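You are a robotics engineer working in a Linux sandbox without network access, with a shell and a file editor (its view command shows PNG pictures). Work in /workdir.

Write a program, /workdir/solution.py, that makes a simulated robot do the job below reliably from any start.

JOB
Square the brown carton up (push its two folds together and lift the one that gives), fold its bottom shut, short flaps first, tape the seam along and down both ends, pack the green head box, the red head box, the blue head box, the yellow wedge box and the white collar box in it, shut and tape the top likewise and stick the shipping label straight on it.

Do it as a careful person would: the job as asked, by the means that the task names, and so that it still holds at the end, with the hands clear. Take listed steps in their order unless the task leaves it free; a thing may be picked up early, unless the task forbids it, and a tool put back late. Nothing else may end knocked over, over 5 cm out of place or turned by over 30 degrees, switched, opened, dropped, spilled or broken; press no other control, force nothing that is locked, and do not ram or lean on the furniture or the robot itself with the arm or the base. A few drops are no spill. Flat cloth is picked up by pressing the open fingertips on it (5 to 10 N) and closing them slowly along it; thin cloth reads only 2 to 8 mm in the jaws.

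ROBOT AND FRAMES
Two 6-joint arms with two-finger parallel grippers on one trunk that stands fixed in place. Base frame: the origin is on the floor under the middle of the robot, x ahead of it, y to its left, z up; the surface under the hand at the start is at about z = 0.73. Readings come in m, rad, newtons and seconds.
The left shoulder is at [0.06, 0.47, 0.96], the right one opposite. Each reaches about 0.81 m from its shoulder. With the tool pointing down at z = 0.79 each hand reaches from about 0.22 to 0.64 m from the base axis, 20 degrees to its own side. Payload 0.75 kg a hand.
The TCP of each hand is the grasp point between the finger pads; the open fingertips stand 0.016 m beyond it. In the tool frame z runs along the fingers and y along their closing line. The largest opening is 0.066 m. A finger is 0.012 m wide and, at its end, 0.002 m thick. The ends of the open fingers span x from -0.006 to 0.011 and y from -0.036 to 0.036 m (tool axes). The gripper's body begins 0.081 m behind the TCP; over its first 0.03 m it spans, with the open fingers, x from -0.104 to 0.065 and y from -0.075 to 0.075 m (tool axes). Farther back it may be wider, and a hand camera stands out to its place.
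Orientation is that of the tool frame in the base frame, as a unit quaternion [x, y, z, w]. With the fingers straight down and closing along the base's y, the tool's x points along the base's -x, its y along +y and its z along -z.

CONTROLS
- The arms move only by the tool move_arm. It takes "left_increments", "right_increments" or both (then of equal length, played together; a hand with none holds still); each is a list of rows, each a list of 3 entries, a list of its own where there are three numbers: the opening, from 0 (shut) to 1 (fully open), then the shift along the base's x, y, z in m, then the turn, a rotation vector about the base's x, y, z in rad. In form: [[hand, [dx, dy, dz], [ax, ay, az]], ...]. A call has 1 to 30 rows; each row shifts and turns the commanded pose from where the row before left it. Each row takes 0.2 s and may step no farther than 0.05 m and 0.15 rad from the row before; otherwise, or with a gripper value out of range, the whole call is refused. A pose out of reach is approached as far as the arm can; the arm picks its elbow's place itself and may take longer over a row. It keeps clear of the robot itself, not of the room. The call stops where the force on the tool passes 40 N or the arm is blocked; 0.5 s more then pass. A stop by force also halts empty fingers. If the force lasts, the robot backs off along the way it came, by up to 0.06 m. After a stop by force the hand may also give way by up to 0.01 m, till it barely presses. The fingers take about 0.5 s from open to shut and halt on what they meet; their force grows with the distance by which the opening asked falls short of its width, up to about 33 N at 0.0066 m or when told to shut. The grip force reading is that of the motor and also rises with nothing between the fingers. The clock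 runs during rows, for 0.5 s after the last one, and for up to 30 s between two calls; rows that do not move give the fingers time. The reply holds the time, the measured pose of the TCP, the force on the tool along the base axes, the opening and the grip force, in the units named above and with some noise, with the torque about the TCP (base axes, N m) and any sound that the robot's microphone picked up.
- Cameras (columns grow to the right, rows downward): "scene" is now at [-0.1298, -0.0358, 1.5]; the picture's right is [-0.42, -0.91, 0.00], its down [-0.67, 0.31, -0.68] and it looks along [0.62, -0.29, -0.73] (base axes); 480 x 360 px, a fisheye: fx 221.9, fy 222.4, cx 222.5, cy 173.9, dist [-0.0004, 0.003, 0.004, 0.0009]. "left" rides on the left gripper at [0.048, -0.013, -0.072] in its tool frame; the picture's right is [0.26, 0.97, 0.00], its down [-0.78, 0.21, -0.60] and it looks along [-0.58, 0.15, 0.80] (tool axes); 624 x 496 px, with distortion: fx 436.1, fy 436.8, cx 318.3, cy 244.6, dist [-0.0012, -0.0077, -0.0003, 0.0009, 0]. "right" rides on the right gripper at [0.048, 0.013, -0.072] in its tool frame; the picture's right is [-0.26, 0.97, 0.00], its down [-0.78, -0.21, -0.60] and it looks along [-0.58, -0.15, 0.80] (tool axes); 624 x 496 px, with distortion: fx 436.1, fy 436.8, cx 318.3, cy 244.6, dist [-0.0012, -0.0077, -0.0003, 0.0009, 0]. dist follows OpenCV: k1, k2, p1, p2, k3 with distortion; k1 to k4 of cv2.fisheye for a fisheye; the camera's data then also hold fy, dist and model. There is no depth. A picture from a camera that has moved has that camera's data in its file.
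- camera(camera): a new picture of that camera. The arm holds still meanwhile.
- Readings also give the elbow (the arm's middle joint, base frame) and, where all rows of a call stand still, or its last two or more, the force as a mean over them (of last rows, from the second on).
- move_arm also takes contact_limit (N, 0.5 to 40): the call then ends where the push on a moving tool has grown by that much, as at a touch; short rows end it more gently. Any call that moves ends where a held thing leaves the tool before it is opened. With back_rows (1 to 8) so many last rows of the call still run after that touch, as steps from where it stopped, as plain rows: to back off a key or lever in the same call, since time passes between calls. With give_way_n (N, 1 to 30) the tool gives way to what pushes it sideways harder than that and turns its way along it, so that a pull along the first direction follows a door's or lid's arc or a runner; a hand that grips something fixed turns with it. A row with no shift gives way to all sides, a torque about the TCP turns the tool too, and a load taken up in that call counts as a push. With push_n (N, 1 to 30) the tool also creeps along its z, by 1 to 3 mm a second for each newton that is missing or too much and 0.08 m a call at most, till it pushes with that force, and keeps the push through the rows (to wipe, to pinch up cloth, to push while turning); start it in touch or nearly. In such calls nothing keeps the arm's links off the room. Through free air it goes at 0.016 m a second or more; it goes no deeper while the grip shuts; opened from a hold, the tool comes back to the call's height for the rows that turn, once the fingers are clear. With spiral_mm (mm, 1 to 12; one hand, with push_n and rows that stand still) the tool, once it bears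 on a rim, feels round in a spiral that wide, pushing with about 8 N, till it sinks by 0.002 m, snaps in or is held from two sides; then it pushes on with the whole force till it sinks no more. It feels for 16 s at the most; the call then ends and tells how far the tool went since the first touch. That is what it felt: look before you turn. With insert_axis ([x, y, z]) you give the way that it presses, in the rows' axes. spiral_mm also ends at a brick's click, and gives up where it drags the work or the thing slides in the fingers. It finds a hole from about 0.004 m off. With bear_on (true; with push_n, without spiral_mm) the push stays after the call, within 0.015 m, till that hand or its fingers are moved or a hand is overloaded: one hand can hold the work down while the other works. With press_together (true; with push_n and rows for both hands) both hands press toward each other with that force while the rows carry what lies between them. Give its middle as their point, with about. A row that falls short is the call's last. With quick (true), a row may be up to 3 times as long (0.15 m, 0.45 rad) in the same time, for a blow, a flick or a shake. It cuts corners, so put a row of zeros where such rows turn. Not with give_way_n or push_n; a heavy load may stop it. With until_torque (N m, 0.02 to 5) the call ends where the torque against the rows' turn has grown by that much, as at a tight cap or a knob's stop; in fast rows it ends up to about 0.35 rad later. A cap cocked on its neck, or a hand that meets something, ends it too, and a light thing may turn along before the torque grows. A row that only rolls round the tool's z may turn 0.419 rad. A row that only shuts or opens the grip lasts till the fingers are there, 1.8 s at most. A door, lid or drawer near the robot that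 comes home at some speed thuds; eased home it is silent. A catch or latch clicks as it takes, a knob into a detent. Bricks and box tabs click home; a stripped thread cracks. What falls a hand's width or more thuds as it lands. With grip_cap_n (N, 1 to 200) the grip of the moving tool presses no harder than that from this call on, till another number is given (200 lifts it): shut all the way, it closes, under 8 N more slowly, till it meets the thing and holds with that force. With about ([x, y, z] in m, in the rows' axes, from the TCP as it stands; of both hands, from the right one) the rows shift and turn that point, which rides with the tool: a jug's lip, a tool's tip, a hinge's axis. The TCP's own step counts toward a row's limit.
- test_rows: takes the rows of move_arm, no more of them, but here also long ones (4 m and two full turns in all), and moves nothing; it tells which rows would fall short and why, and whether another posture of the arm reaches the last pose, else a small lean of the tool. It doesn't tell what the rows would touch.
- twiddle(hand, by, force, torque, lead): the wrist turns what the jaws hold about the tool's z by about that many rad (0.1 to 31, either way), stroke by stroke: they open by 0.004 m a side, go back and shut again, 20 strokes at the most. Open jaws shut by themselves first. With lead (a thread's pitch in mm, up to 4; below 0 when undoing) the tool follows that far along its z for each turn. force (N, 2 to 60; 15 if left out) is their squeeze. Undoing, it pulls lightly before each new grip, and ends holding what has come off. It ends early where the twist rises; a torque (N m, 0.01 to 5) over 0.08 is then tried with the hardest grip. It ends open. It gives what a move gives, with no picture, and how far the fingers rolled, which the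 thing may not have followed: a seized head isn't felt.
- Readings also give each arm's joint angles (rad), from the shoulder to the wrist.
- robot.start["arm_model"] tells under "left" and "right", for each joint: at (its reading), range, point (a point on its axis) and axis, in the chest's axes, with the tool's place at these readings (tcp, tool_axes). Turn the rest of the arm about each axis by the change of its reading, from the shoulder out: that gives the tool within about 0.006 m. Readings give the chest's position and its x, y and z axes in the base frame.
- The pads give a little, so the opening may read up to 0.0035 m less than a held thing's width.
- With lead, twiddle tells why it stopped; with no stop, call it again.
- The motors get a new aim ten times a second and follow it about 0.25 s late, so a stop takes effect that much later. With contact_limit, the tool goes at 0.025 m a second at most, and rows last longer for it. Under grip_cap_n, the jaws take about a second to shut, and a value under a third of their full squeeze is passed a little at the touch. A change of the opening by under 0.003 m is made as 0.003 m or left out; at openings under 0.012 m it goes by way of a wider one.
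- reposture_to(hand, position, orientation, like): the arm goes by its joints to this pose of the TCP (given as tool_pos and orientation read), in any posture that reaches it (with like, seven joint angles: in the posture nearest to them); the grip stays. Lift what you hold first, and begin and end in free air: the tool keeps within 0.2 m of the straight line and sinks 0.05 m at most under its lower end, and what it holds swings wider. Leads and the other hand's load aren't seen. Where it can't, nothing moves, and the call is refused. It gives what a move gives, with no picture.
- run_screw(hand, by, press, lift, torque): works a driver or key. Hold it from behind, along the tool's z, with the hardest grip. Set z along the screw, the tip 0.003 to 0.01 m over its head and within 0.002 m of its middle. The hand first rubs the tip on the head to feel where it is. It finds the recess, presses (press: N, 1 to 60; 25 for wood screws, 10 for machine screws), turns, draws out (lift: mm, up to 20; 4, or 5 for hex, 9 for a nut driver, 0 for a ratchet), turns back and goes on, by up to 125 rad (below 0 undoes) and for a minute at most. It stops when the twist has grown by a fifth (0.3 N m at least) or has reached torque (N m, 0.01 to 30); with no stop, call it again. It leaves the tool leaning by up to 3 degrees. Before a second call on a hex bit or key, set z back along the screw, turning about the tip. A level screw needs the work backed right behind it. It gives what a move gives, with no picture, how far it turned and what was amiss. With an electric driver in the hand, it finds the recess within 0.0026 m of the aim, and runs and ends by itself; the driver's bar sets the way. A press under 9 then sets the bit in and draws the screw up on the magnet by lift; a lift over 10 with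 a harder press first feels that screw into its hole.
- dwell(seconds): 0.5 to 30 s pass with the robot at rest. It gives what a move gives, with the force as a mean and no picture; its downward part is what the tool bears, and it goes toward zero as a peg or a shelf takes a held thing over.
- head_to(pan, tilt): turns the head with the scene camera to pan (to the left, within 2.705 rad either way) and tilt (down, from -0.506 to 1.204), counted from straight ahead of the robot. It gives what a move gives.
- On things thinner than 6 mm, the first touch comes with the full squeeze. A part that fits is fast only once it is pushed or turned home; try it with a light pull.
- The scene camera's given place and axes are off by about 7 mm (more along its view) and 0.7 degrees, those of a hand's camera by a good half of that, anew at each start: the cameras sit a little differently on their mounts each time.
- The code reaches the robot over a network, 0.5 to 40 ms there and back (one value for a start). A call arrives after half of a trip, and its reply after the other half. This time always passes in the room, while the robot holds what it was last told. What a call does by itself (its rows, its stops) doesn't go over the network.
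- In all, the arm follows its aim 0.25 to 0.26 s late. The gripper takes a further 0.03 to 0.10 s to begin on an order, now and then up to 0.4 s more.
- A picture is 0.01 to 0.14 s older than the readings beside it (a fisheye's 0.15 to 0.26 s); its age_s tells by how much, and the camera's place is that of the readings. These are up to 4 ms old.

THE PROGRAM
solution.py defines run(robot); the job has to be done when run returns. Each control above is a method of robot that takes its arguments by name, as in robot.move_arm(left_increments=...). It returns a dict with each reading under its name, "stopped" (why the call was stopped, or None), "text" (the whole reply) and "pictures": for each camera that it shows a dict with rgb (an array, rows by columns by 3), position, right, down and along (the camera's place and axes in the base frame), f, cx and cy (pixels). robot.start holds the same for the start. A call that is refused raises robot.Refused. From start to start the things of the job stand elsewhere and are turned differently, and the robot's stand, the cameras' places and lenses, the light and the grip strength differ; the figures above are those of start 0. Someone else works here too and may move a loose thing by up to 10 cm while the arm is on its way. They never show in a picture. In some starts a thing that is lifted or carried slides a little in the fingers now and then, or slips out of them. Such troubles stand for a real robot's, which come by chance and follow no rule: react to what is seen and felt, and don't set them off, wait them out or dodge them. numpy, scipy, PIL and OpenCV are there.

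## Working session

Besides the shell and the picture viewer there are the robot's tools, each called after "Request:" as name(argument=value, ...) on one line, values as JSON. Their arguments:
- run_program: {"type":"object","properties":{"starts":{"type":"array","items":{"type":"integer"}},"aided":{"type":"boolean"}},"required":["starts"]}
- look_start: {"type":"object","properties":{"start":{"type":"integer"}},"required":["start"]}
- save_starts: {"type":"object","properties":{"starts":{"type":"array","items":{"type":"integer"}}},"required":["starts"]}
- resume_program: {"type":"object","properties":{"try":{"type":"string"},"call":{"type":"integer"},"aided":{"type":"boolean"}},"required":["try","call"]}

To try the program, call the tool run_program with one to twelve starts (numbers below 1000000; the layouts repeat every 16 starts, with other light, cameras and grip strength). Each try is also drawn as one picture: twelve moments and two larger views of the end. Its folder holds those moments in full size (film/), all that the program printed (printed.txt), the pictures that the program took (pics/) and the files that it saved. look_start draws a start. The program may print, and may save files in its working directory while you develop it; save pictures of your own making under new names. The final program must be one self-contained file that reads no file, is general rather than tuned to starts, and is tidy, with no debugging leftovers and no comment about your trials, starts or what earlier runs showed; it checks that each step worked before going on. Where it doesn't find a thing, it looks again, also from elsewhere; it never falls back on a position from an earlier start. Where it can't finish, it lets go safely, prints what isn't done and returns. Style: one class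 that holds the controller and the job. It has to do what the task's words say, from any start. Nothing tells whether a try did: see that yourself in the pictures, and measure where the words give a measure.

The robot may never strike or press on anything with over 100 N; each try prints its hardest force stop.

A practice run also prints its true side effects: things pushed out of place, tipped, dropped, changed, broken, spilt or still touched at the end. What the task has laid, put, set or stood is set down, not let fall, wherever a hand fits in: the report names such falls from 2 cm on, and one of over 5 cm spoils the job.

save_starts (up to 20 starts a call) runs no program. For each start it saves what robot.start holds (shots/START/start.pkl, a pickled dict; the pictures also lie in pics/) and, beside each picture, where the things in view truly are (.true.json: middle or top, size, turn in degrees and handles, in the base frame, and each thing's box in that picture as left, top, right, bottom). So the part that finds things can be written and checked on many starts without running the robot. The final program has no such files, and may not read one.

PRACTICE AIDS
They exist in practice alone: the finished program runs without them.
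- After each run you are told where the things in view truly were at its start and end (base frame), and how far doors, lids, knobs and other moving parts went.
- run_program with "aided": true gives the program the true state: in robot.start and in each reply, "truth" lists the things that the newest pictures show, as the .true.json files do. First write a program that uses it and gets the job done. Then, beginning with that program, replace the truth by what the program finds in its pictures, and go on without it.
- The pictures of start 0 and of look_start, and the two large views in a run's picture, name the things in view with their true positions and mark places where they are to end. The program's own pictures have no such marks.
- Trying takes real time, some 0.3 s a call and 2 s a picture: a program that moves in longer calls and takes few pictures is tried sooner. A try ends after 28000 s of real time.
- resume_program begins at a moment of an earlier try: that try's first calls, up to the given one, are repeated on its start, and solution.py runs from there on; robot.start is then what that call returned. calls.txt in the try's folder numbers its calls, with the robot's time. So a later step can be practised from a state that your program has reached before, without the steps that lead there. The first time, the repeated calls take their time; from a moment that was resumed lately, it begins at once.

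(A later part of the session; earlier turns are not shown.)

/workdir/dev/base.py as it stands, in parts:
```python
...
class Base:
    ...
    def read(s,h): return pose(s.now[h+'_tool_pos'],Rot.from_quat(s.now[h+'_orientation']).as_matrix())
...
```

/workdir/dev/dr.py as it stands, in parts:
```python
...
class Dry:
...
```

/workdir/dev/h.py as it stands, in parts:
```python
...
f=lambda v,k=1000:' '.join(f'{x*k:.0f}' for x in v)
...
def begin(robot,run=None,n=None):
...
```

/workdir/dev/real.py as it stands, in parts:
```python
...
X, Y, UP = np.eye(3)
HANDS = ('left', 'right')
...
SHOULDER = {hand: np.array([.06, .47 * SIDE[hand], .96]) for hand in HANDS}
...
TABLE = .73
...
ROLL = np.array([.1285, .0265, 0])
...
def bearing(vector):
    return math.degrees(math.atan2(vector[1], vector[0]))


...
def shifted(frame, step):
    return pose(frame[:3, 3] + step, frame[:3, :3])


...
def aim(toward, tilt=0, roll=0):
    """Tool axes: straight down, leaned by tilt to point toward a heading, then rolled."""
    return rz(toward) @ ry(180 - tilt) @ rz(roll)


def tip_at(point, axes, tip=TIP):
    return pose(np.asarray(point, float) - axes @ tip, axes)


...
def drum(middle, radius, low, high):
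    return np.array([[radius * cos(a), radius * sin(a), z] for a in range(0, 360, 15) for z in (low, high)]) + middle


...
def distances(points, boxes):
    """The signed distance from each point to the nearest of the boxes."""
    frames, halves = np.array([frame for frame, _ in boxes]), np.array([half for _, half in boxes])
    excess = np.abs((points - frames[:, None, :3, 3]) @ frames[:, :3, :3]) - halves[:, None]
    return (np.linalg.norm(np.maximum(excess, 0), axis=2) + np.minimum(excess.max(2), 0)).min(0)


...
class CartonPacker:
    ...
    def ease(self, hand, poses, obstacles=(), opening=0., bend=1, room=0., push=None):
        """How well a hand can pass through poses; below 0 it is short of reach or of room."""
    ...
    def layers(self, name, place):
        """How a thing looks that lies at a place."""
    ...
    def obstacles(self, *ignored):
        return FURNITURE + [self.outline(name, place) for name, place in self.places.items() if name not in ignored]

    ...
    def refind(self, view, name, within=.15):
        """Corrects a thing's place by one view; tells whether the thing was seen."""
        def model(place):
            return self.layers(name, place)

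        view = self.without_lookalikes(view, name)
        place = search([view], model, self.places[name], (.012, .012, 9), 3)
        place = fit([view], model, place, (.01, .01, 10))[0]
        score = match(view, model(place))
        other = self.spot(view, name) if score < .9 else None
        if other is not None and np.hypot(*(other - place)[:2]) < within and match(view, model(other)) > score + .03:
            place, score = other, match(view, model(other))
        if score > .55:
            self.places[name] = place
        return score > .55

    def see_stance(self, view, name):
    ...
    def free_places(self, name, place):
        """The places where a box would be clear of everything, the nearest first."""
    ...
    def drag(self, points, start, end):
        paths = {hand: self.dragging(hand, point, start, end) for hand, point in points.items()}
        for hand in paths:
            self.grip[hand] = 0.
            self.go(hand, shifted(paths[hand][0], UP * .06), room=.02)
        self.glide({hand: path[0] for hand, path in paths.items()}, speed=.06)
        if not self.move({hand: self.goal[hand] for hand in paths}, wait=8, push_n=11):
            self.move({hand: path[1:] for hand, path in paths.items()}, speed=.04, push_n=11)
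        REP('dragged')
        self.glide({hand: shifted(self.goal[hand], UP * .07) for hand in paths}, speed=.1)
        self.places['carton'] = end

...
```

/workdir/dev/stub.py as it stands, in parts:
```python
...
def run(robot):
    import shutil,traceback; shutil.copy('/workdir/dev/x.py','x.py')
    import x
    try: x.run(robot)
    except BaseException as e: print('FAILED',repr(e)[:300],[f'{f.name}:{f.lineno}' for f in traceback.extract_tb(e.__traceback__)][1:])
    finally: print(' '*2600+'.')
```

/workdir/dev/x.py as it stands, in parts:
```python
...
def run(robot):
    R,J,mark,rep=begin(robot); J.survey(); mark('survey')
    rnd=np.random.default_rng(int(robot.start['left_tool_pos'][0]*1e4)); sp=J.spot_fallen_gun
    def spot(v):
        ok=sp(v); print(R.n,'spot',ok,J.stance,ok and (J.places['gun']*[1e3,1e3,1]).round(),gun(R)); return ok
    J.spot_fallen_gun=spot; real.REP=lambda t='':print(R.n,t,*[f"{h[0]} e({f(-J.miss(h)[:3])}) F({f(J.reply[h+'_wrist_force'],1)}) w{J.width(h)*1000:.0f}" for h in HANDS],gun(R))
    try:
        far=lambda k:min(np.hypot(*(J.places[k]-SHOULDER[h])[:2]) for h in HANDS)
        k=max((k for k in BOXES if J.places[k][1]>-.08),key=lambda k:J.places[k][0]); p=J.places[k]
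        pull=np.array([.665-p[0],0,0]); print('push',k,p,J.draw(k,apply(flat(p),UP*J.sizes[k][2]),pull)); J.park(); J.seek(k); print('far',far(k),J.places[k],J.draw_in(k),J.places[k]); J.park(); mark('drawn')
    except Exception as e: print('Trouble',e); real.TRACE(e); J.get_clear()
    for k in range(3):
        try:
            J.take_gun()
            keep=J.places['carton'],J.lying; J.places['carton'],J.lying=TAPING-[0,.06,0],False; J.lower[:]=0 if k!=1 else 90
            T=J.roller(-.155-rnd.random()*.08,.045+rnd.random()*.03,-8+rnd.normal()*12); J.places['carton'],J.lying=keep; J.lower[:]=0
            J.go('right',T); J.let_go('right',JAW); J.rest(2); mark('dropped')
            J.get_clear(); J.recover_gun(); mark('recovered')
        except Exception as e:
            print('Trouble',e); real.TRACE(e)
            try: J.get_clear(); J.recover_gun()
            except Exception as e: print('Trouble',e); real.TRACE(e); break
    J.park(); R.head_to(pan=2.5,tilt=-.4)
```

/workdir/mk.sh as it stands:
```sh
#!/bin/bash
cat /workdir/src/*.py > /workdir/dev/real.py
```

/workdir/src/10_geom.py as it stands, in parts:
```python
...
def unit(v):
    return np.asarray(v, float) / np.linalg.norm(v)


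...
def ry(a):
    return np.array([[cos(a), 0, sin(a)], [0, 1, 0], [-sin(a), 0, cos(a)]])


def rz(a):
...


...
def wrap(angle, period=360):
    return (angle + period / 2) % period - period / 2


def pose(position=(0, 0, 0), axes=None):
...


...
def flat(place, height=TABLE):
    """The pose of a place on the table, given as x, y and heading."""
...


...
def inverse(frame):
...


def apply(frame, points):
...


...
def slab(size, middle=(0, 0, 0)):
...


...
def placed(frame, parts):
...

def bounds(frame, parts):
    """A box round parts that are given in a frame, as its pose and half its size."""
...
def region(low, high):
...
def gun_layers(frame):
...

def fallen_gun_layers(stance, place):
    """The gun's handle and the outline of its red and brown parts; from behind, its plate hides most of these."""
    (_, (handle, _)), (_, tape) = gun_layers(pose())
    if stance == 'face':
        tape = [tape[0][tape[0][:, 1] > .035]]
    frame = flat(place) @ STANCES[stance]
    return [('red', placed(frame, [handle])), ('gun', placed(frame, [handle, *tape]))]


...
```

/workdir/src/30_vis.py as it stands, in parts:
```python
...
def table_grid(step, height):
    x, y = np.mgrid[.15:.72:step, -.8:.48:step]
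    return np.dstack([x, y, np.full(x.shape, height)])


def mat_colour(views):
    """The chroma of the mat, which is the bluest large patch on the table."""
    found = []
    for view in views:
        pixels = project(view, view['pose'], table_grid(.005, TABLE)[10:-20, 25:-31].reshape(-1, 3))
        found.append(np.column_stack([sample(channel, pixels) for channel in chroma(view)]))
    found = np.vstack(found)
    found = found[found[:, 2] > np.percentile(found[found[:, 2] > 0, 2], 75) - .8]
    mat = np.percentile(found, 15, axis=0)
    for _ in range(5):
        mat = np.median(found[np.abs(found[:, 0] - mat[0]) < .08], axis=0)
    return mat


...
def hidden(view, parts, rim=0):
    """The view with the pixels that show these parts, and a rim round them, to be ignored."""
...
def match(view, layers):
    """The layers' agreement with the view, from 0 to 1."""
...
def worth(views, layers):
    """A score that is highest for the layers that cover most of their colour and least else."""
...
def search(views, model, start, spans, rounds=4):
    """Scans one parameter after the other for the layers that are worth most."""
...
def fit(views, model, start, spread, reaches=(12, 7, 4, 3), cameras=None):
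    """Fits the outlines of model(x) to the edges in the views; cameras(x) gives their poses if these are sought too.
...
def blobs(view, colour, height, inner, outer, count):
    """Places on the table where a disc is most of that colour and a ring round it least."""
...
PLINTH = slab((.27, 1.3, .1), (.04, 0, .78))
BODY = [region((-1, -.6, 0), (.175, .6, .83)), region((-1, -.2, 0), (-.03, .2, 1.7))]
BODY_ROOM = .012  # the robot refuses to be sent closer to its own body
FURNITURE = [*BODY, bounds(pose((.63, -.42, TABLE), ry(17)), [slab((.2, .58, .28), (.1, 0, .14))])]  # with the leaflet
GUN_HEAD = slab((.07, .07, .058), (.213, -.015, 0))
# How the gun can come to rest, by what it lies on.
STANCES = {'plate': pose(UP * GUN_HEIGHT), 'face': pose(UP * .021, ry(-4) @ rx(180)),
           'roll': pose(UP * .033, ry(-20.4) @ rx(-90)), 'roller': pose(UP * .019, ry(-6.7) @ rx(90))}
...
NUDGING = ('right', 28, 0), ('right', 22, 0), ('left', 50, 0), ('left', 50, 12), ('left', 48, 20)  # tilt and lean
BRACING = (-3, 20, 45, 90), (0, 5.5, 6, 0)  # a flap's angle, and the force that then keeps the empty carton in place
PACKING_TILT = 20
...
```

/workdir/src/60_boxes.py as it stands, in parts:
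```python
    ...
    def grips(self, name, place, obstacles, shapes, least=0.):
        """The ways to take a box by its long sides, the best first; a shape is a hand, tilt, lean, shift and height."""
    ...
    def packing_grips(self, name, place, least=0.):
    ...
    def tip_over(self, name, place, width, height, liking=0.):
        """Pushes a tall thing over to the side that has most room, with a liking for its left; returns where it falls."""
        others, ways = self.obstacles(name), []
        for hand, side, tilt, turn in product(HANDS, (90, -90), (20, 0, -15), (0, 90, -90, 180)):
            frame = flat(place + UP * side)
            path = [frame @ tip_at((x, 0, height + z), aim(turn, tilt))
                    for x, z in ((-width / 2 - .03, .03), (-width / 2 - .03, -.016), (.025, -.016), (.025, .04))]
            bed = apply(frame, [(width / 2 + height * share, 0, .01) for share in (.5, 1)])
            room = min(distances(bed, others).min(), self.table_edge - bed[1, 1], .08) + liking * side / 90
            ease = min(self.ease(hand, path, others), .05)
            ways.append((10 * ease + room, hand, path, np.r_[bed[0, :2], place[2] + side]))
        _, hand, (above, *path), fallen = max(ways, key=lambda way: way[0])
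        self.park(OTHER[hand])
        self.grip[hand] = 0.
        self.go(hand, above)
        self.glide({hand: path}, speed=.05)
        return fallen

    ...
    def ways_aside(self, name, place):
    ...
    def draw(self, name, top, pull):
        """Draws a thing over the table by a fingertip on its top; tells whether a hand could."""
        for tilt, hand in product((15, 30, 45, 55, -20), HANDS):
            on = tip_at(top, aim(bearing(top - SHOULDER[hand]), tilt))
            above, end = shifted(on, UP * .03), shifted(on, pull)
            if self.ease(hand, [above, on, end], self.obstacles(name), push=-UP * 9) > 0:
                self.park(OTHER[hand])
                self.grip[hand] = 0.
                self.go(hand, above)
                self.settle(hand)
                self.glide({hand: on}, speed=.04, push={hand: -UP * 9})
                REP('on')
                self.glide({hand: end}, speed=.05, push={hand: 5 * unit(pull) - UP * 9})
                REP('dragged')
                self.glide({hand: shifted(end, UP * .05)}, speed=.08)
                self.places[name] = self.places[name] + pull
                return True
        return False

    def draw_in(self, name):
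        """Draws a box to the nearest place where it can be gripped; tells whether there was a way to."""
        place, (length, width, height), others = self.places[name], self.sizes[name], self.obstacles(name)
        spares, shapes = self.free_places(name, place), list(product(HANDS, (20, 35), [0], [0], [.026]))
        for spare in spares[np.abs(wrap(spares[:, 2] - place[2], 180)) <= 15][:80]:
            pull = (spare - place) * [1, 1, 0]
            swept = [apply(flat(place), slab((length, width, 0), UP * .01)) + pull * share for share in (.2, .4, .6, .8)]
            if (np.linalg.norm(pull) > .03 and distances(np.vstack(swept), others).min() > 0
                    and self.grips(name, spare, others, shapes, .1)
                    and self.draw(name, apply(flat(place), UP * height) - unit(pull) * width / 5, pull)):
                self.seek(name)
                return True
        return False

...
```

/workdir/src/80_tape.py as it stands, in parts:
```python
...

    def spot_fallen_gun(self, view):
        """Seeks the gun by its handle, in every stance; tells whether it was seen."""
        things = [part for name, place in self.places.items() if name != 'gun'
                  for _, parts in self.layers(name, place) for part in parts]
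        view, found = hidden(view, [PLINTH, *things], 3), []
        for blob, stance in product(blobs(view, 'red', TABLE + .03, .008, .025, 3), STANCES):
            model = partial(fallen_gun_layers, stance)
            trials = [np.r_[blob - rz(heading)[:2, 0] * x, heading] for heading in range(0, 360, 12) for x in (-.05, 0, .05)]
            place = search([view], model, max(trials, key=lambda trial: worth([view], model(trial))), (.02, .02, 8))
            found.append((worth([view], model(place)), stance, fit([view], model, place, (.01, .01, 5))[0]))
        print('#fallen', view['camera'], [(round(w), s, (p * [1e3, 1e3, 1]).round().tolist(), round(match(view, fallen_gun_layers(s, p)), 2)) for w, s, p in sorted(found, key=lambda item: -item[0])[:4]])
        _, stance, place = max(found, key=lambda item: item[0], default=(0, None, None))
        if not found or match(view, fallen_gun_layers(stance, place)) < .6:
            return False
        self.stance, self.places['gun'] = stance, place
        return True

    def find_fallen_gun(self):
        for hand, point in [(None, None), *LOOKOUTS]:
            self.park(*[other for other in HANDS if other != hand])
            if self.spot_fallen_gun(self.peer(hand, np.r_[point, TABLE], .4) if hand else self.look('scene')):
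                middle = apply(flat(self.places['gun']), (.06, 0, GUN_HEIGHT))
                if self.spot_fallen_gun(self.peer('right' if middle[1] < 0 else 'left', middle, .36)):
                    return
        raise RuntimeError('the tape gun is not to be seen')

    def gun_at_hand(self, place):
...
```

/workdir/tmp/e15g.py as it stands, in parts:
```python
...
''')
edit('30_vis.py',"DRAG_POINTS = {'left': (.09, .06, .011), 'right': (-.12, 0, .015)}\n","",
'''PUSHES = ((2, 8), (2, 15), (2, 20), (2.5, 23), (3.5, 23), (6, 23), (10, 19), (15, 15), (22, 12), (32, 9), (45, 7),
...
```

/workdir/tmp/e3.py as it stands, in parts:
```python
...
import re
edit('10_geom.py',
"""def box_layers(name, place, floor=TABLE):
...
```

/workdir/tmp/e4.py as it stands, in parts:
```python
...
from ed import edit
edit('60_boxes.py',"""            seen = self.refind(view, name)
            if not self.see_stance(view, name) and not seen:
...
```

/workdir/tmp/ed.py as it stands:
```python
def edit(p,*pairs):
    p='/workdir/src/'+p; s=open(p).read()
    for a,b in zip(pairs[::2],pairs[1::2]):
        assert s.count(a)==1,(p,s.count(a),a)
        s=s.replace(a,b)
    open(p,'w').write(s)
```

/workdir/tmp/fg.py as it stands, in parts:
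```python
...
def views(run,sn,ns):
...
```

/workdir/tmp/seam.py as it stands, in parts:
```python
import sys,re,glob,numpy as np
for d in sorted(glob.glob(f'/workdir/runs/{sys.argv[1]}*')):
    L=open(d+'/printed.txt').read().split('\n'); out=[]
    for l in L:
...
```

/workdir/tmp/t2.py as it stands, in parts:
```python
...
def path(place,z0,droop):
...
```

View /workdir/tmp/a.png

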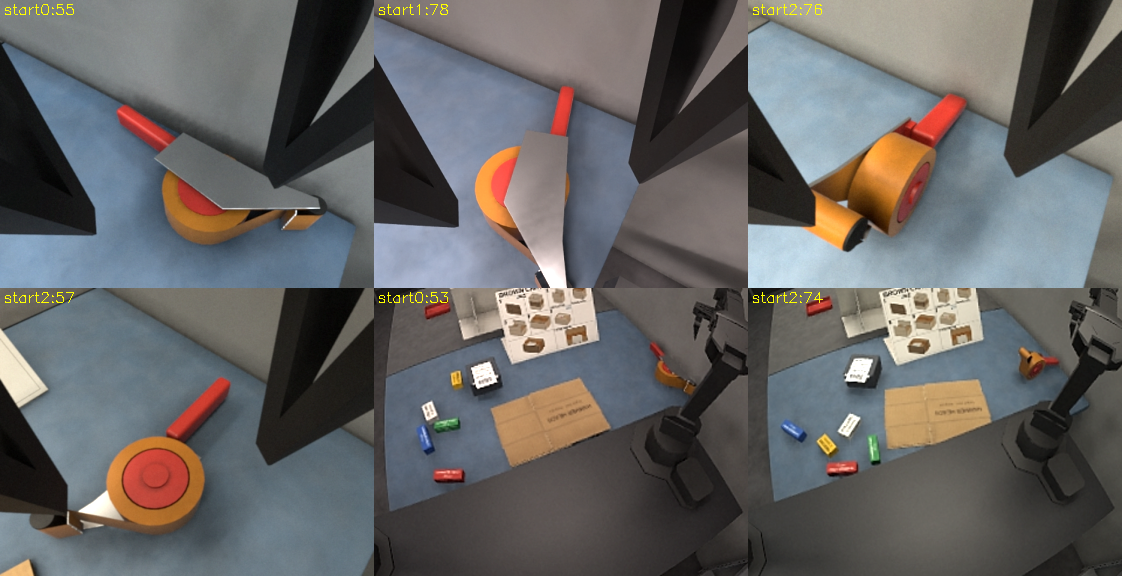

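```bash
cd /workdir/tmp; python3 - <<'E'
from ed import edit
edit('10_geom.py', '''def fallen_gun_layers(stance, place):
    """The gun's handle and the outline of its red and brown parts; from behind, its plate hides most of these."""
    (_, (handle, _)), (_, tape) = gun_layers(pose())
    if stance == 'face':
        tape = [tape[0][tape[0][:, 1] > .035]]
    frame = flat(place) @ STANCES[stance]
    return [('red', placed(frame, [handle])), ('gun', placed(frame, [handle, *tape]))]
''', '''def fallen_gun_layers(stance, eye, place):
    """The gun's red parts and its outline, as seen from a point; from behind, its plate hides most of them."""
    frame = flat(place) @ STANCES[stance]
    (_, (handle, hub)), (_, tape) = gun_layers(pose())
    side = unit(apply(inverse(frame), eye) - ROLL)[2]
    if side < -.5:
        hub, tape = hub * [1, 1, -1], tape[:1]
        hub, *tape = (part[part[:, 1] > .035] for part in (hub, *tape))
    return [('red', placed(frame, [handle] + [hub] * int(not -.5 <= side <= 0))), ('gun', placed(frame, [handle, *tape]))]
''')
edit('30_vis.py', "np.mgrid[.15:.72:step, -.8:.48:step]", "np.mgrid[.15:.72:step, -.9:.48:step]", "[10:-20, 25:-31]", "[10:-20, 45:-31]",
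"FURNITURE = [*BODY, bounds(pose((.63, -.42, TABLE), ry(17)), [slab((.2, .58, .28), (.1, 0, .14))])]  # with the leaflet\n",
"LEAFLET = bounds(pose((.63, -.42, TABLE), ry(17)), [slab((.2, .58, .28), (.1, 0, .14))])\nFURNITURE = [*BODY, LEAFLET, region((-1, -2, 0), (2, -.83, 2))]  # with the wall\n")
s=open('/workdir/src/80_tape.py').read(); a=s.index('    def spot_fallen_gun'); b=s.index('    def find_fallen_gun')
s=s[:a]+'''    def spot_fallen_gun(self, view):
        """Seeks the gun by its red parts, in every stance; tells whether it was seen."""
        def trial(stance):
            model = partial(fallen_gun_layers, stance, view['pose'][:3, 3])
            starts = [np.r_[blob - rz(heading)[:2, :2] @ point, heading] for blob in red for heading in range(0, 360, 12)
                      for point in apply(STANCES[stance], [X * -.045, X * .02, ROLL])[:, :2]]
            starts.sort(key=lambda place: -worth([view], model(place)))
            places = [fit([view], model, search([view], model, place, (.02, .02, 8), 3), (.015, .015, 8), (20, 12, 7, 4))[0]
                      for place in starts[:3]]
            return max(((worth([view], model(place)), match(view, model(place)), stance, place) for place in places),
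                       key=lambda item: item[0])

        things = [part for name, place in self.places.items() if name != 'gun'
                  for _, parts in self.layers(name, place) for part in parts]
        view = hidden(view, [PLINTH, *things], 3)
        red = list(blobs(view, 'red', TABLE + .035, .008, .04, 3))
        if not red:
            return False
        found = sorted(map(trial, STANCES), key=lambda item: -item[0])
        print('#fallen', view['camera'], [(round(w), round(float(m), 2), s) for w, m, s, p in found])
        _, score, stance, place = found[0]
        if score > .6:
            self.stance, self.places['gun'] = stance, place
        return score > .6

'''+s[b:]
open('/workdir/src/80_tape.py','w').write(s)
edit('60_boxes.py', "((-width / 2 - .03, .03), (-width / 2 - .03, -.016), (.025, -.016), (.025, .04))", "((-width / 2 - .03, .03), (-width / 2 - .03, -.036), (.035, .008), (.035, .04))")
E
cd ..; ./mk.sh; cat > tmp/fg2.py <<'E'
import sys; sys.dont_write_bytecode=True; sys.path.insert(0,'/workdir/tmp')
from fg import *
import re,io,contextlib
from multiprocessing import Pool
def job(a):
    run,sn,n=a
    for n,J,v,t in views(run,sn,[n]):
        if not t or t['handles'][0][2]>.78: return ''
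        b=io.StringIO(); t0=time.time()
        with contextlib.redirect_stdout(b): ok=J.spot_fallen_gun(v)
        true={0:'plate',176:'face',90:'roll'}.get(t['tilt'],'?'); p=J.places.get('gun',np.zeros(3))
        e=(f((p[:2]-t['handles'][0][:2])),round(wrap(p[2]-t['yaw'])))
        return f"{'ok ' if ok and true==J.stance and abs(e[1])<12 else 'no ' if not ok else 'BAD'} {run[-1]}:{n} {true} {e if ok else ''} {b.getvalue()[8:].strip()} {time.time()-t0:.0f}s".replace("'","")
jobs=[]
for d in sorted(glob.glob(f'/workdir/runs/{sys.argv[1]}*')):
    txt=open(d+'/printed.txt').read(); marks=[int(m) for m in re.findall(r'== dropped @(\d+)',txt)]
    jobs+=[(os.path.basename(d),max(m for m in marks if m<int(n)),int(n)) for n in re.findall(r'^(\d+) spot',txt,re.M)]
cv2.setNumThreads(1)
R=[r for r in Pool(os.cpu_count()).map(job,jobs) if r]
print(len(R),sum(r.startswith('ok') for r in R)); print('\n'.join(r[:150] for r in R if not r.startswith('ok') or len(sys.argv)>2))
E
nproc; time OMP_NUM_THREADS=1 python3 tmp/fg2.py 102
```

```text
2multiprocessing.pool.RemoteTraceback: 
"""
Traceback (most recent call last):
  File "/workdir/tmp/fg2.py", line 10, in job
    with contextlib.redirect_stdout(b): ok=J.spot_fallen_gun(v)
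                                           ~~~~~~~~~~~~~~~~~^^^
  File "/workdir/dev/real.py", line 1853, in spot_fallen_gun
    found = sorted(map(trial, STANCES), key=lambda item: -item[0])
  File "/workdir/dev/real.py", line 1842, in trial
    places = [fit([view], model, search([view], model, place, (.02, .02, 8), 3), (.015, .015, 8), (20, 12, 7, 4))[0]
              ~~~^^^^^^^^^^^^^^^^^^^^^^^^^^^^^^^^^^^^^^^^^^^^^^^^^^^^^^^^^^^^^^^^^^^^^^^^^^^^^^^^^^^^^^^^^^^^^^^^
  File "/workdir/dev/real.py", line 563, in fit
    slope = np.column_stack([(np.concatenate(misses(x + step * 1e-3)) - miss) * 1e3 for step in np.diag(spread)])
                                             ~~~~~~^^^^^^^^^^^^^^^^^
  File "/workdir/dev/real.py", line 556, in misses
    return [((project(view, camera, corners[a] + share[:, None] * (corners[b] - corners[a])) - pixel) * normal).sum(1)
                                    ~~~~~~~^^^
IndexError: index 76 is out of bounds for axis 0 with size 76
"""

The above exception was the direct cause of the following exception:

Traceback (most recent call last):
  File "/workdir/tmp/fg2.py", line 19, in <module>
    R=[r for r in Pool(os.cpu_count()).map(job,jobs) if r]
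                  ~~~~~~~~~~~~~~~~~~~~~~~~^^^^^^^^^^
IndexError: index 76 is out of bounds for axis 0 with size 76

real	1m29.028s
user	2m40.064s
sys	0m1.122s
```

```bash
cd /workdir/tmp; python3 - <<'E'
from ed import edit
edit('80_tape.py', '''            places = [fit([view], model, search([view], model, place, (.02, .02, 8), 3), (.015, .015, 8), (20, 12, 7, 4))[0]
                      for place in starts[:3]]
''', '''            places = [search([view], model, place, (.02, .02, 8), 5) for place in starts[:2]]
''', "range(0, 360, 12)", "range(0, 360, 15)")
E
cd ..; ./mk.sh; time OMP_NUM_THREADS=1 python3 tmp/fg2.py 102
```

```text
61 47
no  1:76 face  scene [(924, 0.6, face), (468, 0.85, plate), (464, 0.84, roller), (461, 0.84, roll)] 2s
no  1:84 face  scene [(930, 0.6, face), (468, 0.85, plate), (463, 0.84, roller), (461, 0.84, roll)] 2s
no  3:89 face   0s
no  3:94 face   0s
no  3:99 face   0s
no  3:107 face  right [(6478, 0.58, face), (5716, 0.57, roll), (2961, 0.48, plate), (2891, 0.49, roller)] 2s
no  3:110 face   0s
no  3:112 face   0s
no  3:117 face   0s
no  5:149 roll  right [(2637, 0.54, roll), (2321, 0.5, face), (231, 0.55, roller), (227, 0.59, plate)] 2s
no  5:153 roll   0s
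no  5:155 roll   0s
no  5:158 roll   0s
no  5:160 roll   0s
real	1m17.475s
user	2m14.602s
sys	0m3.569s
```

```bash
cd /workdir/tmp; python3 - <<'E'
from ed import edit
edit('80_tape.py', "        if score > .6:\n", "        if score > .5:\n", "return score > .6\n", "return score > .5\n")
edit('60_boxes.py', '''            if (np.linalg.norm(pull) > .03 and distances(np.vstack(swept), others).min() > 0
                    and self.grips(name, spare, others, shapes, .1)
                    and self.drag(name, apply(flat(place), UP * height) - unit(pull) * width / 5, pull)):
'''.replace('self.drag','self.draw'), '''            tops = apply(flat(place), [(x * length, 0, height) for x in (0, .3, -.3)])
            if (np.linalg.norm(pull) > .03 and distances(np.vstack(swept), others).min() > 0
                    and self.grips(name, spare, others, shapes, .1) and any(self.draw(name, top, pull) for top in tops)):
''')
E
cd ..; ./mk.sh; sed -i 's/roll.,(.45,-.65,120))/roll'"'"',(.45,-.65,120)),("face",(.486,-.808,172)),("face",(.323,-.78,110)),("face",(.369,-.852,141))/' tmp/sg.py; python3 tmp/sg.py | cut -c1-200 | grep -v "^#gap"; python3 - <<'E'
import sys; sys.dont_write_bytecode=True; sys.path.insert(0,'/workdir/dev')
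import h; from h import *
import dr
os.makedirs('/tmp/dry',exist_ok=True); os.chdir('/tmp/dry'); h.DRY=True
for p in [(.669,.065,-1),(.675,.074,60),(.675,.074,120),(.69,.15,90),(.205,.2,90),(.2,.25,80)]:
    D=dr.Dry(); R,J,mark,rep=begin(D,'102_start0',37); J.places['yellow']=np.array(p); D.state['heard']='';  real.REP=lambda t:0; J.seek=lambda n:0
    if p[0]<.3: del J.places['red']
    t0=time.time(); print(p,len(J.packing_grips('yellow',J.places['yellow'])),next(J.ways_aside('yellow',J.places['yellow']),None) is not None,J.draw_in('yellow'),J.places['yellow'],round(time.time()-t0,1))
E
```

```text
on dragged #shift [   0.42   -0.45 -120.  ] [-0.  0. -1.]
handle shifted face (0.235, -0.742, 92) [   0.42   -0.45 -120.  ] 1.8 {}
on dragged #shift [ 0.27 -0.55 90.  ] [-0.26  0.02 -0.97]
handle shifted face (0.21, -0.327, 86) [ 0.27 -0.55 90.  ] 3.0 {}
#shift [ 0.27 -0.7  30.  ] [ 0.  0. -1.]
handle shifted face (0.4, -0.6, 0) [ 0.27 -0.7  30.  ] 1.0 {}
#shift [   0.52   -0.45 -120.  ] [-0.  0. -1.]
handle shifted face (0.5, -0.6, 180) [   0.52   -0.45 -120.  ] 1.1 {}
#shift [  0.42  -0.65 120.  ] [ 0.06  0.34 -0.94]
handle shifted plate (0.21, -0.6, 80) [  0.42  -0.65 120.  ] 1.7 {}
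#shift [ 0.27 -0.7  30.  ] [-0. -0. -1.]
handle shifted face (0.45, -0.45, -100) [ 0.27 -0.7  30.  ] 1.1 {}
tip [ 0.456 -0.497 30.   ]
roll (0.45, -0.65, 120) [  0.45  -0.65 120.  ] 0.3 {}
ERR RuntimeError('the tape gun lies out of reach') ['<module>:12', 'recover_gun:1941', 'draw_gun:1905', 'require:598']
face (0.486, -0.808, 172) [  0.486  -0.808 172.   ] 0.7 {}
on dragged #shift [   0.42   -0.45 -120.  ] [-0.  0. -1.]
handle shifted face (0.323, -0.78, 110) [   0.42   -0.45 -120.  ] 1.9 {}
ERR RuntimeError('the tape gun lies out of reach') ['<module>:12', 'recover_gun:1941', 'draw_gun:1905', 'require:598']
face (0.369, -0.852, 141) [  0.369  -0.852 141.   ] 0.8 {}
#shift [ 0.47 -0.65 90.  ] [-0. -0. -1.]
handle shifted face (0.5, -0.3, -100) [ 0.47 -0.65 90.  ] 1.0 {}
on dragged #shift [ 0.27 -0.7  30.  ] [ 0. -0. -1.]
handle shifted face (0.3, -0.45, -60) [ 0.27 -0.7  30.  ] 1.7 {}
#shift [ 0.27 -0.7  30.  ] [ 0.06 -0.34 -0.94]
handle shifted face (0.55, -0.7, 100) [ 0.27 -0.7  30.  ] 1.3 {}
(0.669, 0.065, -1) 0 False False [ 0.669  0.065 -1.   ] 0.2
(0.675, 0.074, 60) 0 False False [ 0.675  0.074 60.   ] 0.2
(0.675, 0.074, 120) 0 False False [  0.675   0.074 120.   ] 0.6
(0.69, 0.15, 90) 0 False False [ 0.69  0.15 90.  ] 0.5
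(0.205, 0.2, 90) 0 False False [ 0.205  0.2   90.   ] 1.8
(0.2, 0.25, 80) 0 False True [ 0.28  0.26 80.  ] 0.2
```

```bash
cd /workdir; python3 - <<'E'
import sys; sys.dont_write_bytecode=True; sys.path.insert(0,'/workdir/dev')
import h; from h import *
import dr
os.makedirs('/tmp/dry',exist_ok=True); os.chdir('/tmp/dry'); h.DRY=True
D=dr.Dry(); R,J,mark,rep=begin(D,'102_start0',37); name='yellow'; print(J.places)
place, (length, width, height), others = J.places[name], J.sizes[name], J.obstacles(name)
spares, shapes = J.free_places(name, place), list(product(HANDS, (20, 35), [0], [0], [.026]))
for spare in spares[np.abs(wrap(spares[:, 2] - place[2], 180)) <= 15][:80:6]:
    pull = (spare - place) * [1, 1, 0]
    swept = [apply(flat(place), slab((length, width, 0), UP * .01)) + pull * share for share in (.2, .4, .6, .8)]
    top=apply(flat(place),UP*height); o=[]
    for tilt in (30,45,55):
        on = tip_at(top, aim(bearing(top - SHOULDER['left']), tilt)); P=[shifted(on, UP * .03),on, shifted(on, pull)]
        o.append((J.ease('left',P,push=-UP*9),J.ease('left',P,others,push=-UP*9)))
    print(spare,round(distances(np.vstack(swept), others).min(),3),len(J.grips(name, spare, others, shapes, .1)),np.round(o,2).tolist())
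E
```

```text
{'carton': array([ 0.355, -0.141, 89.798]), 'green': array([ 0.463,  0.137, 78.595]), 'red': array([ 0.269,  0.167, 71.335]), 'blue': array([ 0.438,  0.23 , 10.103]), 'yellow': array([ 0.669,  0.065, -1.269]), 'white': array([ 0.551,  0.196, 10.241]), 'gun': array([ 0.32 , -0.585, 10.162]), 'label': array([ 0.585, -0.046,  0.102])}
[0.58  0.085 0.   ] 0.036 0 [[-1.0, -1.0], [-0.14, -0.14], [-0.45, -0.45]]
[   0.555    0.085 -180.   ] 0.036 0 [[-1.0, -1.0], [-0.17, -0.17], [-0.51, -0.51]]
[0.555 0.31  0.   ] -0.01 1 [[-1.0, -1.0], [-0.57, -0.57], [-0.82, -0.82]]
[ 0.555 -0.215  0.   ] -0.01 2 [[-1.0, -1.0], [-1.0, -1.0], [-1.0, -1.0]]
[0.555 0.36  0.   ] -0.002 1 [[-1.0, -1.0], [-0.64, -0.64], [-0.87, -0.87]]
[0.48  0.335 0.   ] -0.01 0 [[-1.0, -1.0], [-0.71, -0.71], [-1.0, -1.0]]
[0.455 0.335 0.   ] -0.01 0 [[-1.0, -1.0], [-0.76, -0.76], [-1.06, -1.06]]
[   0.555   -0.215 -180.   ] -0.01 2 [[-1.0, -1.0], [-1.0, -1.0], [-1.0, -1.0]]
[   0.555    0.36  -180.   ] -0.002 1 [[-1.0, -1.0], [-0.64, -0.64], [-0.87, -0.87]]
[   0.53    0.36 -180.  ] -0.01 1 [[-1.0, -1.0], [-0.66, -0.66], [-0.92, -0.92]]
[0.355 0.31  0.   ] -0.01 1 [[-1.0, -1.0], [-0.96, -0.96], [-1.35, -1.35]]
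[0.38 0.36 0.  ] -0.009 0 [[-1.0, -1.0], [-0.94, -0.94], [-1.29, -1.29]]
[   0.455    0.36  -180.   ] -0.01 0 [[-1.0, -1.0], [-0.78, -0.78], [-1.08, -1.08]]
[   0.38    0.31 -180.  ] -0.01 1 [[-1.0, -1.0], [-0.9, -0.9], [-1.26, -1.26]]
```

```bash
cd /workdir/tmp; python3 - <<'E'
from ed import edit
edit('60_boxes.py', '''        for tilt, hand in product((15, 30, 45, 55, -20), HANDS):
            on = tip_at(top, aim(bearing(top - SHOULDER[hand]), tilt))
            above, end = shifted(on, UP * .03), shifted(on, pull)
''', '''        for turn, (first, last), hand in product((0, 45, -45), DRAWING, HANDS):
            toward = bearing(top - SHOULDER[hand]) + turn
            on, end = tip_at(top, aim(toward, first)), tip_at(top + pull, aim(toward, last))
            above = shifted(on, UP * .03)
''', "list(product(HANDS, (20, 35), [0], [0], [.026]))", "list(product(HANDS, (20, 0, 40), (0, -20, 20), [0], [.026]))")
edit('30_vis.py', "BRACING = ", "DRAWING = (15, 15), (30, 20), (45, 45), (45, 25), (55, 30), (-20, -10)  # the tool's first and last tilt\nBRACING = ")
E
cd ..; ./mk.sh; python3 tmp/sg.py | cut -c1-200 | grep -A1 "^ERR"; cat > tmp/di.py <<'E'
import sys; sys.dont_write_bytecode=True; sys.path.insert(0,'/workdir/dev')
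import h; from h import *
import dr
os.makedirs('/tmp/dry',exist_ok=True); os.chdir('/tmp/dry'); h.DRY=True
for p in [(.669,.065,-1),(.675,.074,60),(.675,.074,120),(.69,.15,90),(.205,.2,90),(.2,.25,80)]:
    D=dr.Dry(); R,J,mark,rep=begin(D,'102_start0',37); J.places['yellow']=np.array(p); D.state['heard']='';  real.REP=lambda t:0; J.seek=lambda n:0
    for k in 'red','green','blue': del J.places[k]
    t0=time.time(); print(p,len(J.packing_grips('yellow',J.places['yellow'])),next(J.ways_aside('yellow',J.places['yellow']),None) is not None,J.draw_in('yellow'),J.places['yellow'],round(time.time()-t0,1),next(J.ways_aside('yellow',J.places['yellow']),None) is not None,D.worst)
E
python3 tmp/di.py | cut -c1-250
```

```text
(0.669, 0.065, -1) 0 False True [ 0.58   0.085 -1.   ] 0.2 True {}
(0.675, 0.074, 60) 0 False True [ 0.58  0.11 60.  ] 0.2 True {('draw_in:1326/<genexpr>:1326/draw:1308', 'left'): (np.float64(0.04), array([31., 68., 44., -0., 25.,  0.])), ('draw_in:1326/<genexpr>:1326/draw:1310', 'left'): (np.float64(0.1), array([31
(0.675, 0.074, 120) 0 False True [  0.58    0.085 120.   ] 0.2 True {}
(0.69, 0.15, 90) 0 False True [ 0.58   0.085 90.   ] 0.1 True {}
(0.205, 0.2, 90) 0 False True [ 0.255  0.26  90.   ] 0.2 True {}
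(0.2, 0.25, 80) 0 False True [ 0.255  0.26  80.   ] 0.2 True {}
```

```bash
cd /workdir; python3 - <<'E'
s=open('dev/x.py').read(); a=s.index("    try:\n        far="); b=s.index("    for k in range(3):")
s=s[:a]+s[b:]; s=s.replace("TAPING-[0,.06,0]","TAPING-[-.02,.04,0]")
open('dev/x.py','w').write(s)
E
```

```text
(no output)
```

Request:
run_program(starts=[0,1,2,5], aided=true)

```text
start 0: the program ran to its end; ended at 335 s after 136 calls; force stops 0; side effects: none; picture: runs/103_start0/film.png
truly, at the start (base frame, m): brown carton middle [0.355, -0.14, 0.732], turned -90.0 degrees; green head box middle [0.464, 0.138, 0.745], turned -101.0 degrees; brown carton inside top [0.313, -0.14, 0.808], turned -90.0 degrees; red head box middle [0.269, 0.167, 0.746], turned -108.0 degrees; blue head box middle [0.437, 0.229, 0.747], turned -171.0 degrees; yellow wedge box middle [0.625, 0.069, 0.745], turned 177.0 degrees; white collar box middle [0.55, 0.196, 0.744], turned 10.0 degrees; shipping label middle [0.585, -0.045, 0.805], turned -90.0 degrees; brown carton left wall middle [0.355, -0.105, 0.738], turned to 2.0 degrees (shut 90.0, open 0.0); brown carton left bottom flap middle [0.273, -0.105, 0.738], turned to 0.0 degrees (shut 90.0, open 0.0); brown carton front bottom flap middle [0.269, -0.14, 0.732], turned to 0.0 degrees (shut 90.0, open 0.0); brown carton left top flap middle [0.437, -0.105, 0.738], turned to 0.0 degrees (shut 90.0, open 0.0); brown carton back bottom flap middle [0.269, -0.29, 0.741], turned to 0.0 degrees (shut 90.0, open 0.0); brown carton back wall middle [0.355, -0.29, 0.741], turned to 178.0 degrees (shut 90.0, open 0.0); brown carton front top flap middle [0.441, -0.14, 0.732], turned to 0.0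 degrees (shut 90.0, open 0.0); brown carton back top flap middle [0.441, -0.29, 0.741], turned to 0.0 degrees (shut 90.0, open 0.0)
truly, at the end (base frame, m): brown carton middle [0.359, -0.128, 0.732], turned -92.0 degrees; green head box middle [0.464, 0.138, 0.745], turned -101.0 degrees; brown carton inside top [0.317, -0.127, 0.808], turned -92.0 degrees; red head box middle [0.269, 0.167, 0.746], turned -108.0 degrees; blue head box middle [0.437, 0.229, 0.747], turned -171.0 degrees; yellow wedge box middle [0.625, 0.069, 0.745], turned 177.0 degrees; shipping label middle [0.585, -0.045, 0.805], turned -90.0 degrees; red tape gun middle [0.505, -0.607, 0.759], turned 96.0 degrees
truly, parts that move: brown carton left wall turns from 90 (shut) to 0 (open) degrees: 2 at the start, 2 to 2 on the way, 2 at the end; brown carton left bottom flap turns from 90 (shut) to 0 (open) degrees: 0 at the start, 0 to 0 on the way, 0 at the end; brown carton front bottom flap turns from 90 (shut) to 0 (open) degrees: 0 at the start, 0 to 0 on the way, 0 at the end; brown carton left top flap turns from 90 (shut) to 0 (open) degrees: 0 at the start, 0 to 0 on the way, 0 at the end; brown carton back bottom flap turns from 90 (shut) to 0 (open) degrees: 0 at the start, 0 to 0.5 on the way, 0.5 at the end; brown carton back wall turns from 90 (shut) to 0 (open) degrees: 178 at the start, 178 to 178 on the way, 178 at the end; brown carton front top flap turns from 90 (shut) to 0 (open) degrees: 0 at the start, 0 to 0 on the way, 0 at the end; brown carton back top flap turns from 90 (shut) to 0 (open) degrees: 0 at the start, 0 to 0.5 on the way, 0.5 at the end
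                                                                                                                                                                                                                                                                                                                                                                                                                                                                                                                                                                                                                                                                                                                                                                                                                                                                                                                                                                                                                                                                                                                                                                                                                                                                                                                                                                                                                                                                                                                                                                                                                                                                                                                                                                                                                                                                                                                                                                                                                                                                                                                                                                                                                                                                                                                                                                                                                                                                                                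                                                                                                  .

start 1: the program ran to its end; ended at 432 s after 158 calls; force stops 0; side effects: none; picture: runs/103_start1/film.png
truly, at the start (base frame, m): brown carton middle [0.399, -0.112, 0.732], turned -81.0 degrees; green head box middle [0.565, 0.11, 0.745], turned -137.0 degrees; brown carton inside top [0.357, -0.118, 0.808], turned -81.0 degrees; red head box middle [0.257, 0.096, 0.746], turned 177.0 degrees; blue head box middle [0.283, 0.256, 0.747], turned -116.0 degrees; yellow wedge box middle [0.432, 0.091, 0.745], turned -81.0 degrees; white collar box middle [0.49, 0.265, 0.744], turned -105.0 degrees; shipping label middle [0.575, -0.041, 0.805], turned -110.0 degrees; brown carton back wall middle [0.423, -0.26, 0.741], turned to 178.0 degrees (shut 90.0, open 0.0); brown carton back bottom flap middle [0.338, -0.273, 0.741], turned to 0.0 degrees (shut 90.0, open 0.0); brown carton front bottom flap middle [0.314, -0.125, 0.732], turned to 0.0 degrees (shut 90.0, open 0.0); brown carton left wall middle [0.393, -0.077, 0.738], turned to 2.0 degrees (shut 90.0, open 0.0); brown carton left bottom flap middle [0.312, -0.09, 0.738], turned to 0.0 degrees (shut 90.0, open 0.0); brown carton back top flap middle [0.508, -0.246, 0.741], turned to 0.0 degrees (shut 90.0, open 0.0); brown carton front top flap middle [0.484, -0.098, 0.732], turned to 0.0 degrees (shut 90.0, open 0.0); brown carton left top flap middle [0.475, -0.064, 0.738], turned to 0.0 degrees (shut 90.0, open 0.0)
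truly, at the end (base frame, m): brown carton middle [0.399, -0.112, 0.732], turned -81.0 degrees; brown carton inside top [0.357, -0.118, 0.808], turned -81.0 degrees; red head box middle [0.257, 0.096, 0.746], turned 177.0 degrees; blue head box middle [0.283, 0.256, 0.747], turned -116.0 degrees; yellow wedge box middle [0.432, 0.091, 0.745], turned -81.0 degrees; white collar box middle [0.49, 0.265, 0.744], turned -105.0 degrees; shipping label middle [0.575, -0.041, 0.805], turned -110.0 degrees; red tape gun middle [0.364, -0.656, 0.759], turned 23.0 degrees
truly, parts that move: brown carton back wall turns from 90 (shut) to 0 (open) degrees: 178 at the start, 178 to 178 on the way, 178 at the end; brown carton back bottom flap turns from 90 (shut) to 0 (open) degrees: 0 at the start, 0 to 0 on the way, 0 at the end; brown carton front bottom flap turns from 90 (shut) to 0 (open) degrees: 0 at the start, 0 to 0 on the way, 0 at the end; brown carton left wall turns from 90 (shut) to 0 (open) degrees: 2 at the start, 2 to 2 on the way, 2 at the end; brown carton left bottom flap turns from 90 (shut) to 0 (open) degrees: 0 at the start, 0 to 0 on the way, 0 at the end; brown carton back top flap turns from 90 (shut) to 0 (open) degrees: 0 at the start, 0 to 0 on the way, 0 at the end; brown carton front top flap turns from 90 (shut) to 0 (open) degrees: 0 at the start, 0 to 0 on the way, 0 at the end; brown carton left top flap turns from 90 (shut) to 0 (open) degrees: 0 at the start, 0 to 0 on the way, 0 at the end
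                                                                                                                                                                                                                                                                                                                                                                                                                                                                                                                                                                                                                                                                                                                                                                                                                                                                                                                                                                                                                                                                                                                                                                                                                                                                                                                                                                                                                                                                                                                                                                                                                                                                                                                                                                                                                                                                                                                                                                                                                                                                                                                                                                                                                                                                                                                                                                                                                                                                                                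                                                                                                  .

start 2: the program ran to its end; ended at 383 s after 156 calls; force stops 0; side effects: none; picture: runs/103_start2/film.png
truly, at the start (base frame, m): green head box middle [0.277, -0.02, 0.745], turned -10.0 degrees; brown carton inside top [0.318, -0.19, 0.808], turned -106.0 degrees; red head box middle [0.249, 0.096, 0.746], turned 74.0 degrees; blue head box middle [0.425, 0.232, 0.747], turned 42.0 degrees; yellow wedge box middle [0.349, 0.128, 0.745], turned 24.0 degrees; white collar box middle [0.393, 0.036, 0.744], turned -47.0 degrees; shipping label middle [0.579, -0.057, 0.805], turned -120.0 degrees; brown carton left wall middle [0.368, -0.167, 0.738], turned to 2.0 degrees (shut 90.0, open 0.0); brown carton left top flap middle [0.448, -0.19, 0.738], turned to 0.0 degrees (shut 90.0, open 0.0); brown carton left bottom flap middle [0.289, -0.145, 0.738], turned to 0.0 degrees (shut 90.0, open 0.0); brown carton front top flap middle [0.442, -0.224, 0.732], turned to 0.0 degrees (shut 90.0, open 0.0); brown carton front bottom flap middle [0.276, -0.178, 0.732], turned to 0.0 degrees (shut 90.0, open 0.0); brown carton back wall middle [0.318, -0.345, 0.741], turned to 178.0 degrees (shut 90.0, open 0.0); brown carton back top flap middle [0.401, -0.369, 0.741], turned to 0.0 degrees (shut 90.0, open 0.0); brown carton back bottom flap middle [0.235, -0.322, 0.741], turned to 0.0 degrees (shut 90.0, open 0.0); label feeder middle [0.601, -0.071, 0.767], turned -120.0 degrees
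truly, at the end (base frame, m): brown carton middle [0.342, -0.193, 0.732], turned -99.0 degrees; green head box middle [0.277, -0.02, 0.745], turned -10.0 degrees; brown carton inside top [0.3, -0.186, 0.809], turned -99.0 degrees; red head box middle [0.249, 0.096, 0.746], turned 74.0 degrees; blue head box middle [0.425, 0.232, 0.747], turned 42.0 degrees; yellow wedge box middle [0.349, 0.128, 0.745], turned 24.0 degrees; white collar box middle [0.393, 0.036, 0.744], turned -47.0 degrees; shipping label middle [0.579, -0.057, 0.805], turned -120.0 degrees; red tape gun middle [0.396, -0.677, 0.759], turned 73.0 degrees
truly, parts that move: brown carton left wall turns from 90 (shut) to 0 (open) degrees: 2 at the start, 2 to 2 on the way, 2 at the end; brown carton left top flap turns from 90 (shut) to 0 (open) degrees: 0 at the start, 0 to 0.1 on the way, 0.1 at the end; brown carton left bottom flap turns from 90 (shut) to 0 (open) degrees: 0 at the start, -0.1 to 0 on the way, -0.1 at the end; brown carton front top flap turns from 90 (shut) to 0 (open) degrees: 0 at the start, 0 to 0.3 on the way, 0.3 at the end; brown carton front bottom flap turns from 90 (shut) to 0 (open) degrees: 0 at the start, 0 to 0.3 on the way, 0.3 at the end; brown carton back wall turns from 90 (shut) to 0 (open) degrees: 178 at the start, 178 to 178 on the way, 178 at the end; brown carton back top flap turns from 90 (shut) to 0 (open) degrees: 0 at the start, -0.2 to 0.2 on the way, 0.2 at the end; brown carton back bottom flap turns from 90 (shut) to 0 (open) degrees: 0 at the start, 0 to 0.3 on the way, 0.3 at the end
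                                                                                                                                                                                                                                                                                                                                                                                                                                                                                                                                                                                                                                                                                                                                                                                                                                                                                                                                                                                                                                                                                                                                                                                                                                                                                                                                                                                                                                                                                                                                                                                                                                                                                                                                                                                                                                                                                                                                                                                                                                                                                                                                                                                                                                                                                                                                                                                                                                                                                                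                                                                                                  .

start 5: the program ran to its end; ended at 347 s after 147 calls; force stops 0; side effects: none; picture: runs/103_start5/film.png
truly, at the start (base frame, m): brown carton middle [0.325, -0.204, 0.732], turned -66.0 degrees; green head box middle [0.533, 0.154, 0.745], turned -99.0 degrees; brown carton inside top [0.286, -0.221, 0.808], turned -66.0 degrees; red head box middle [0.471, 0.058, 0.746], turned -2.0 degrees; blue head box middle [0.446, 0.26, 0.747], turned -57.0 degrees; yellow wedge box middle [0.343, 0.164, 0.745], turned 123.0 degrees; white collar box middle [0.334, 0.063, 0.744], turned 112.0 degrees; shipping label middle [0.587, -0.112, 0.805], turned -70.0 degrees; brown carton left wall middle [0.31, -0.172, 0.738], turned to 2.0 degrees (shut 90.0, open 0.0); brown carton left top flap middle [0.386, -0.138, 0.738], turned to 0.0 degrees (shut 90.0, open 0.0); brown carton front top flap middle [0.404, -0.168, 0.732], turned to 0.0 degrees (shut 90.0, open 0.0); brown carton left bottom flap middle [0.235, -0.205, 0.738], turned to 0.0 degrees (shut 90.0, open 0.0); brown carton back wall middle [0.386, -0.341, 0.741], turned to 178.0 degrees (shut 90.0, open 0.0); brown carton back top flap middle [0.465, -0.305, 0.741], turned to 0.0 degrees (shut 90.0, open 0.0); brown carton back bottom flap middle [0.307, -0.376, 0.741], turned to 0.0 degrees (shut 90.0, open 0.0); label feeder middle [0.611, -0.103, 0.767], turned -70.0 degrees
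truly, at the end (base frame, m): brown carton middle [0.325, -0.08, 0.732], turned -82.0 degrees; green head box middle [0.533, 0.154, 0.745], turned -99.0 degrees; brown carton inside top [0.284, -0.086, 0.808], turned -82.0 degrees; red head box middle [0.471, 0.058, 0.746], turned -2.0 degrees; blue head box middle [0.446, 0.26, 0.747], turned -57.0 degrees; yellow wedge box middle [0.343, 0.165, 0.745], turned 123.0 degrees; white collar box middle [0.332, 0.082, 0.744], turned 99.0 degrees; red tape gun middle [0.38, -0.571, 0.759], turned -166.0 degrees
truly, parts that move: brown carton left wall turns from 90 (shut) to 0 (open) degrees: 2 at the start, 2 to 2 on the way, 2 at the end; brown carton left top flap turns from 90 (shut) to 0 (open) degrees: 0 at the start, 0 to 0 on the way, 0 at the end; brown carton front top flap turns from 90 (shut) to 0 (open) degrees: 0 at the start, 0 to 0.3 on the way, 0.3 at the end; brown carton left bottom flap turns from 90 (shut) to 0 (open) degrees: 0 at the start, 0 to 0 on the way, 0 at the end; brown carton back wall turns from 90 (shut) to 0 (open) degrees: 178 at the start, 178 to 178 on the way, 178 at the end; brown carton back top flap turns from 90 (shut) to 0 (open) degrees: 0 at the start, 0 to 0.1 on the way, 0.1 at the end; brown carton back bottom flap turns from 90 (shut) to 0 (open) degrees: 0 at the start, 0 to 0.3 on the way, 0.3 at the end; brown carton front bottom flap turns from 90 (shut) to 0 (open) degrees: 0 at the start, 0 to 0 on the way, 0 at the end
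                                                                                                                                                                                                                                                                                                                                                                                                                                                                                                                                                                                                                                                                                                                                                                                                                                                                                                                                                                                                                                                                                                                                                                                                                                                                                                                                                                                                                                                                                                                                                                                                                                                                                                                                                                                                                                                                                                                                                                                                                                                                                                                                                                                                                                                                                                                                                                                                                                                                                                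                                                                                                  .
```

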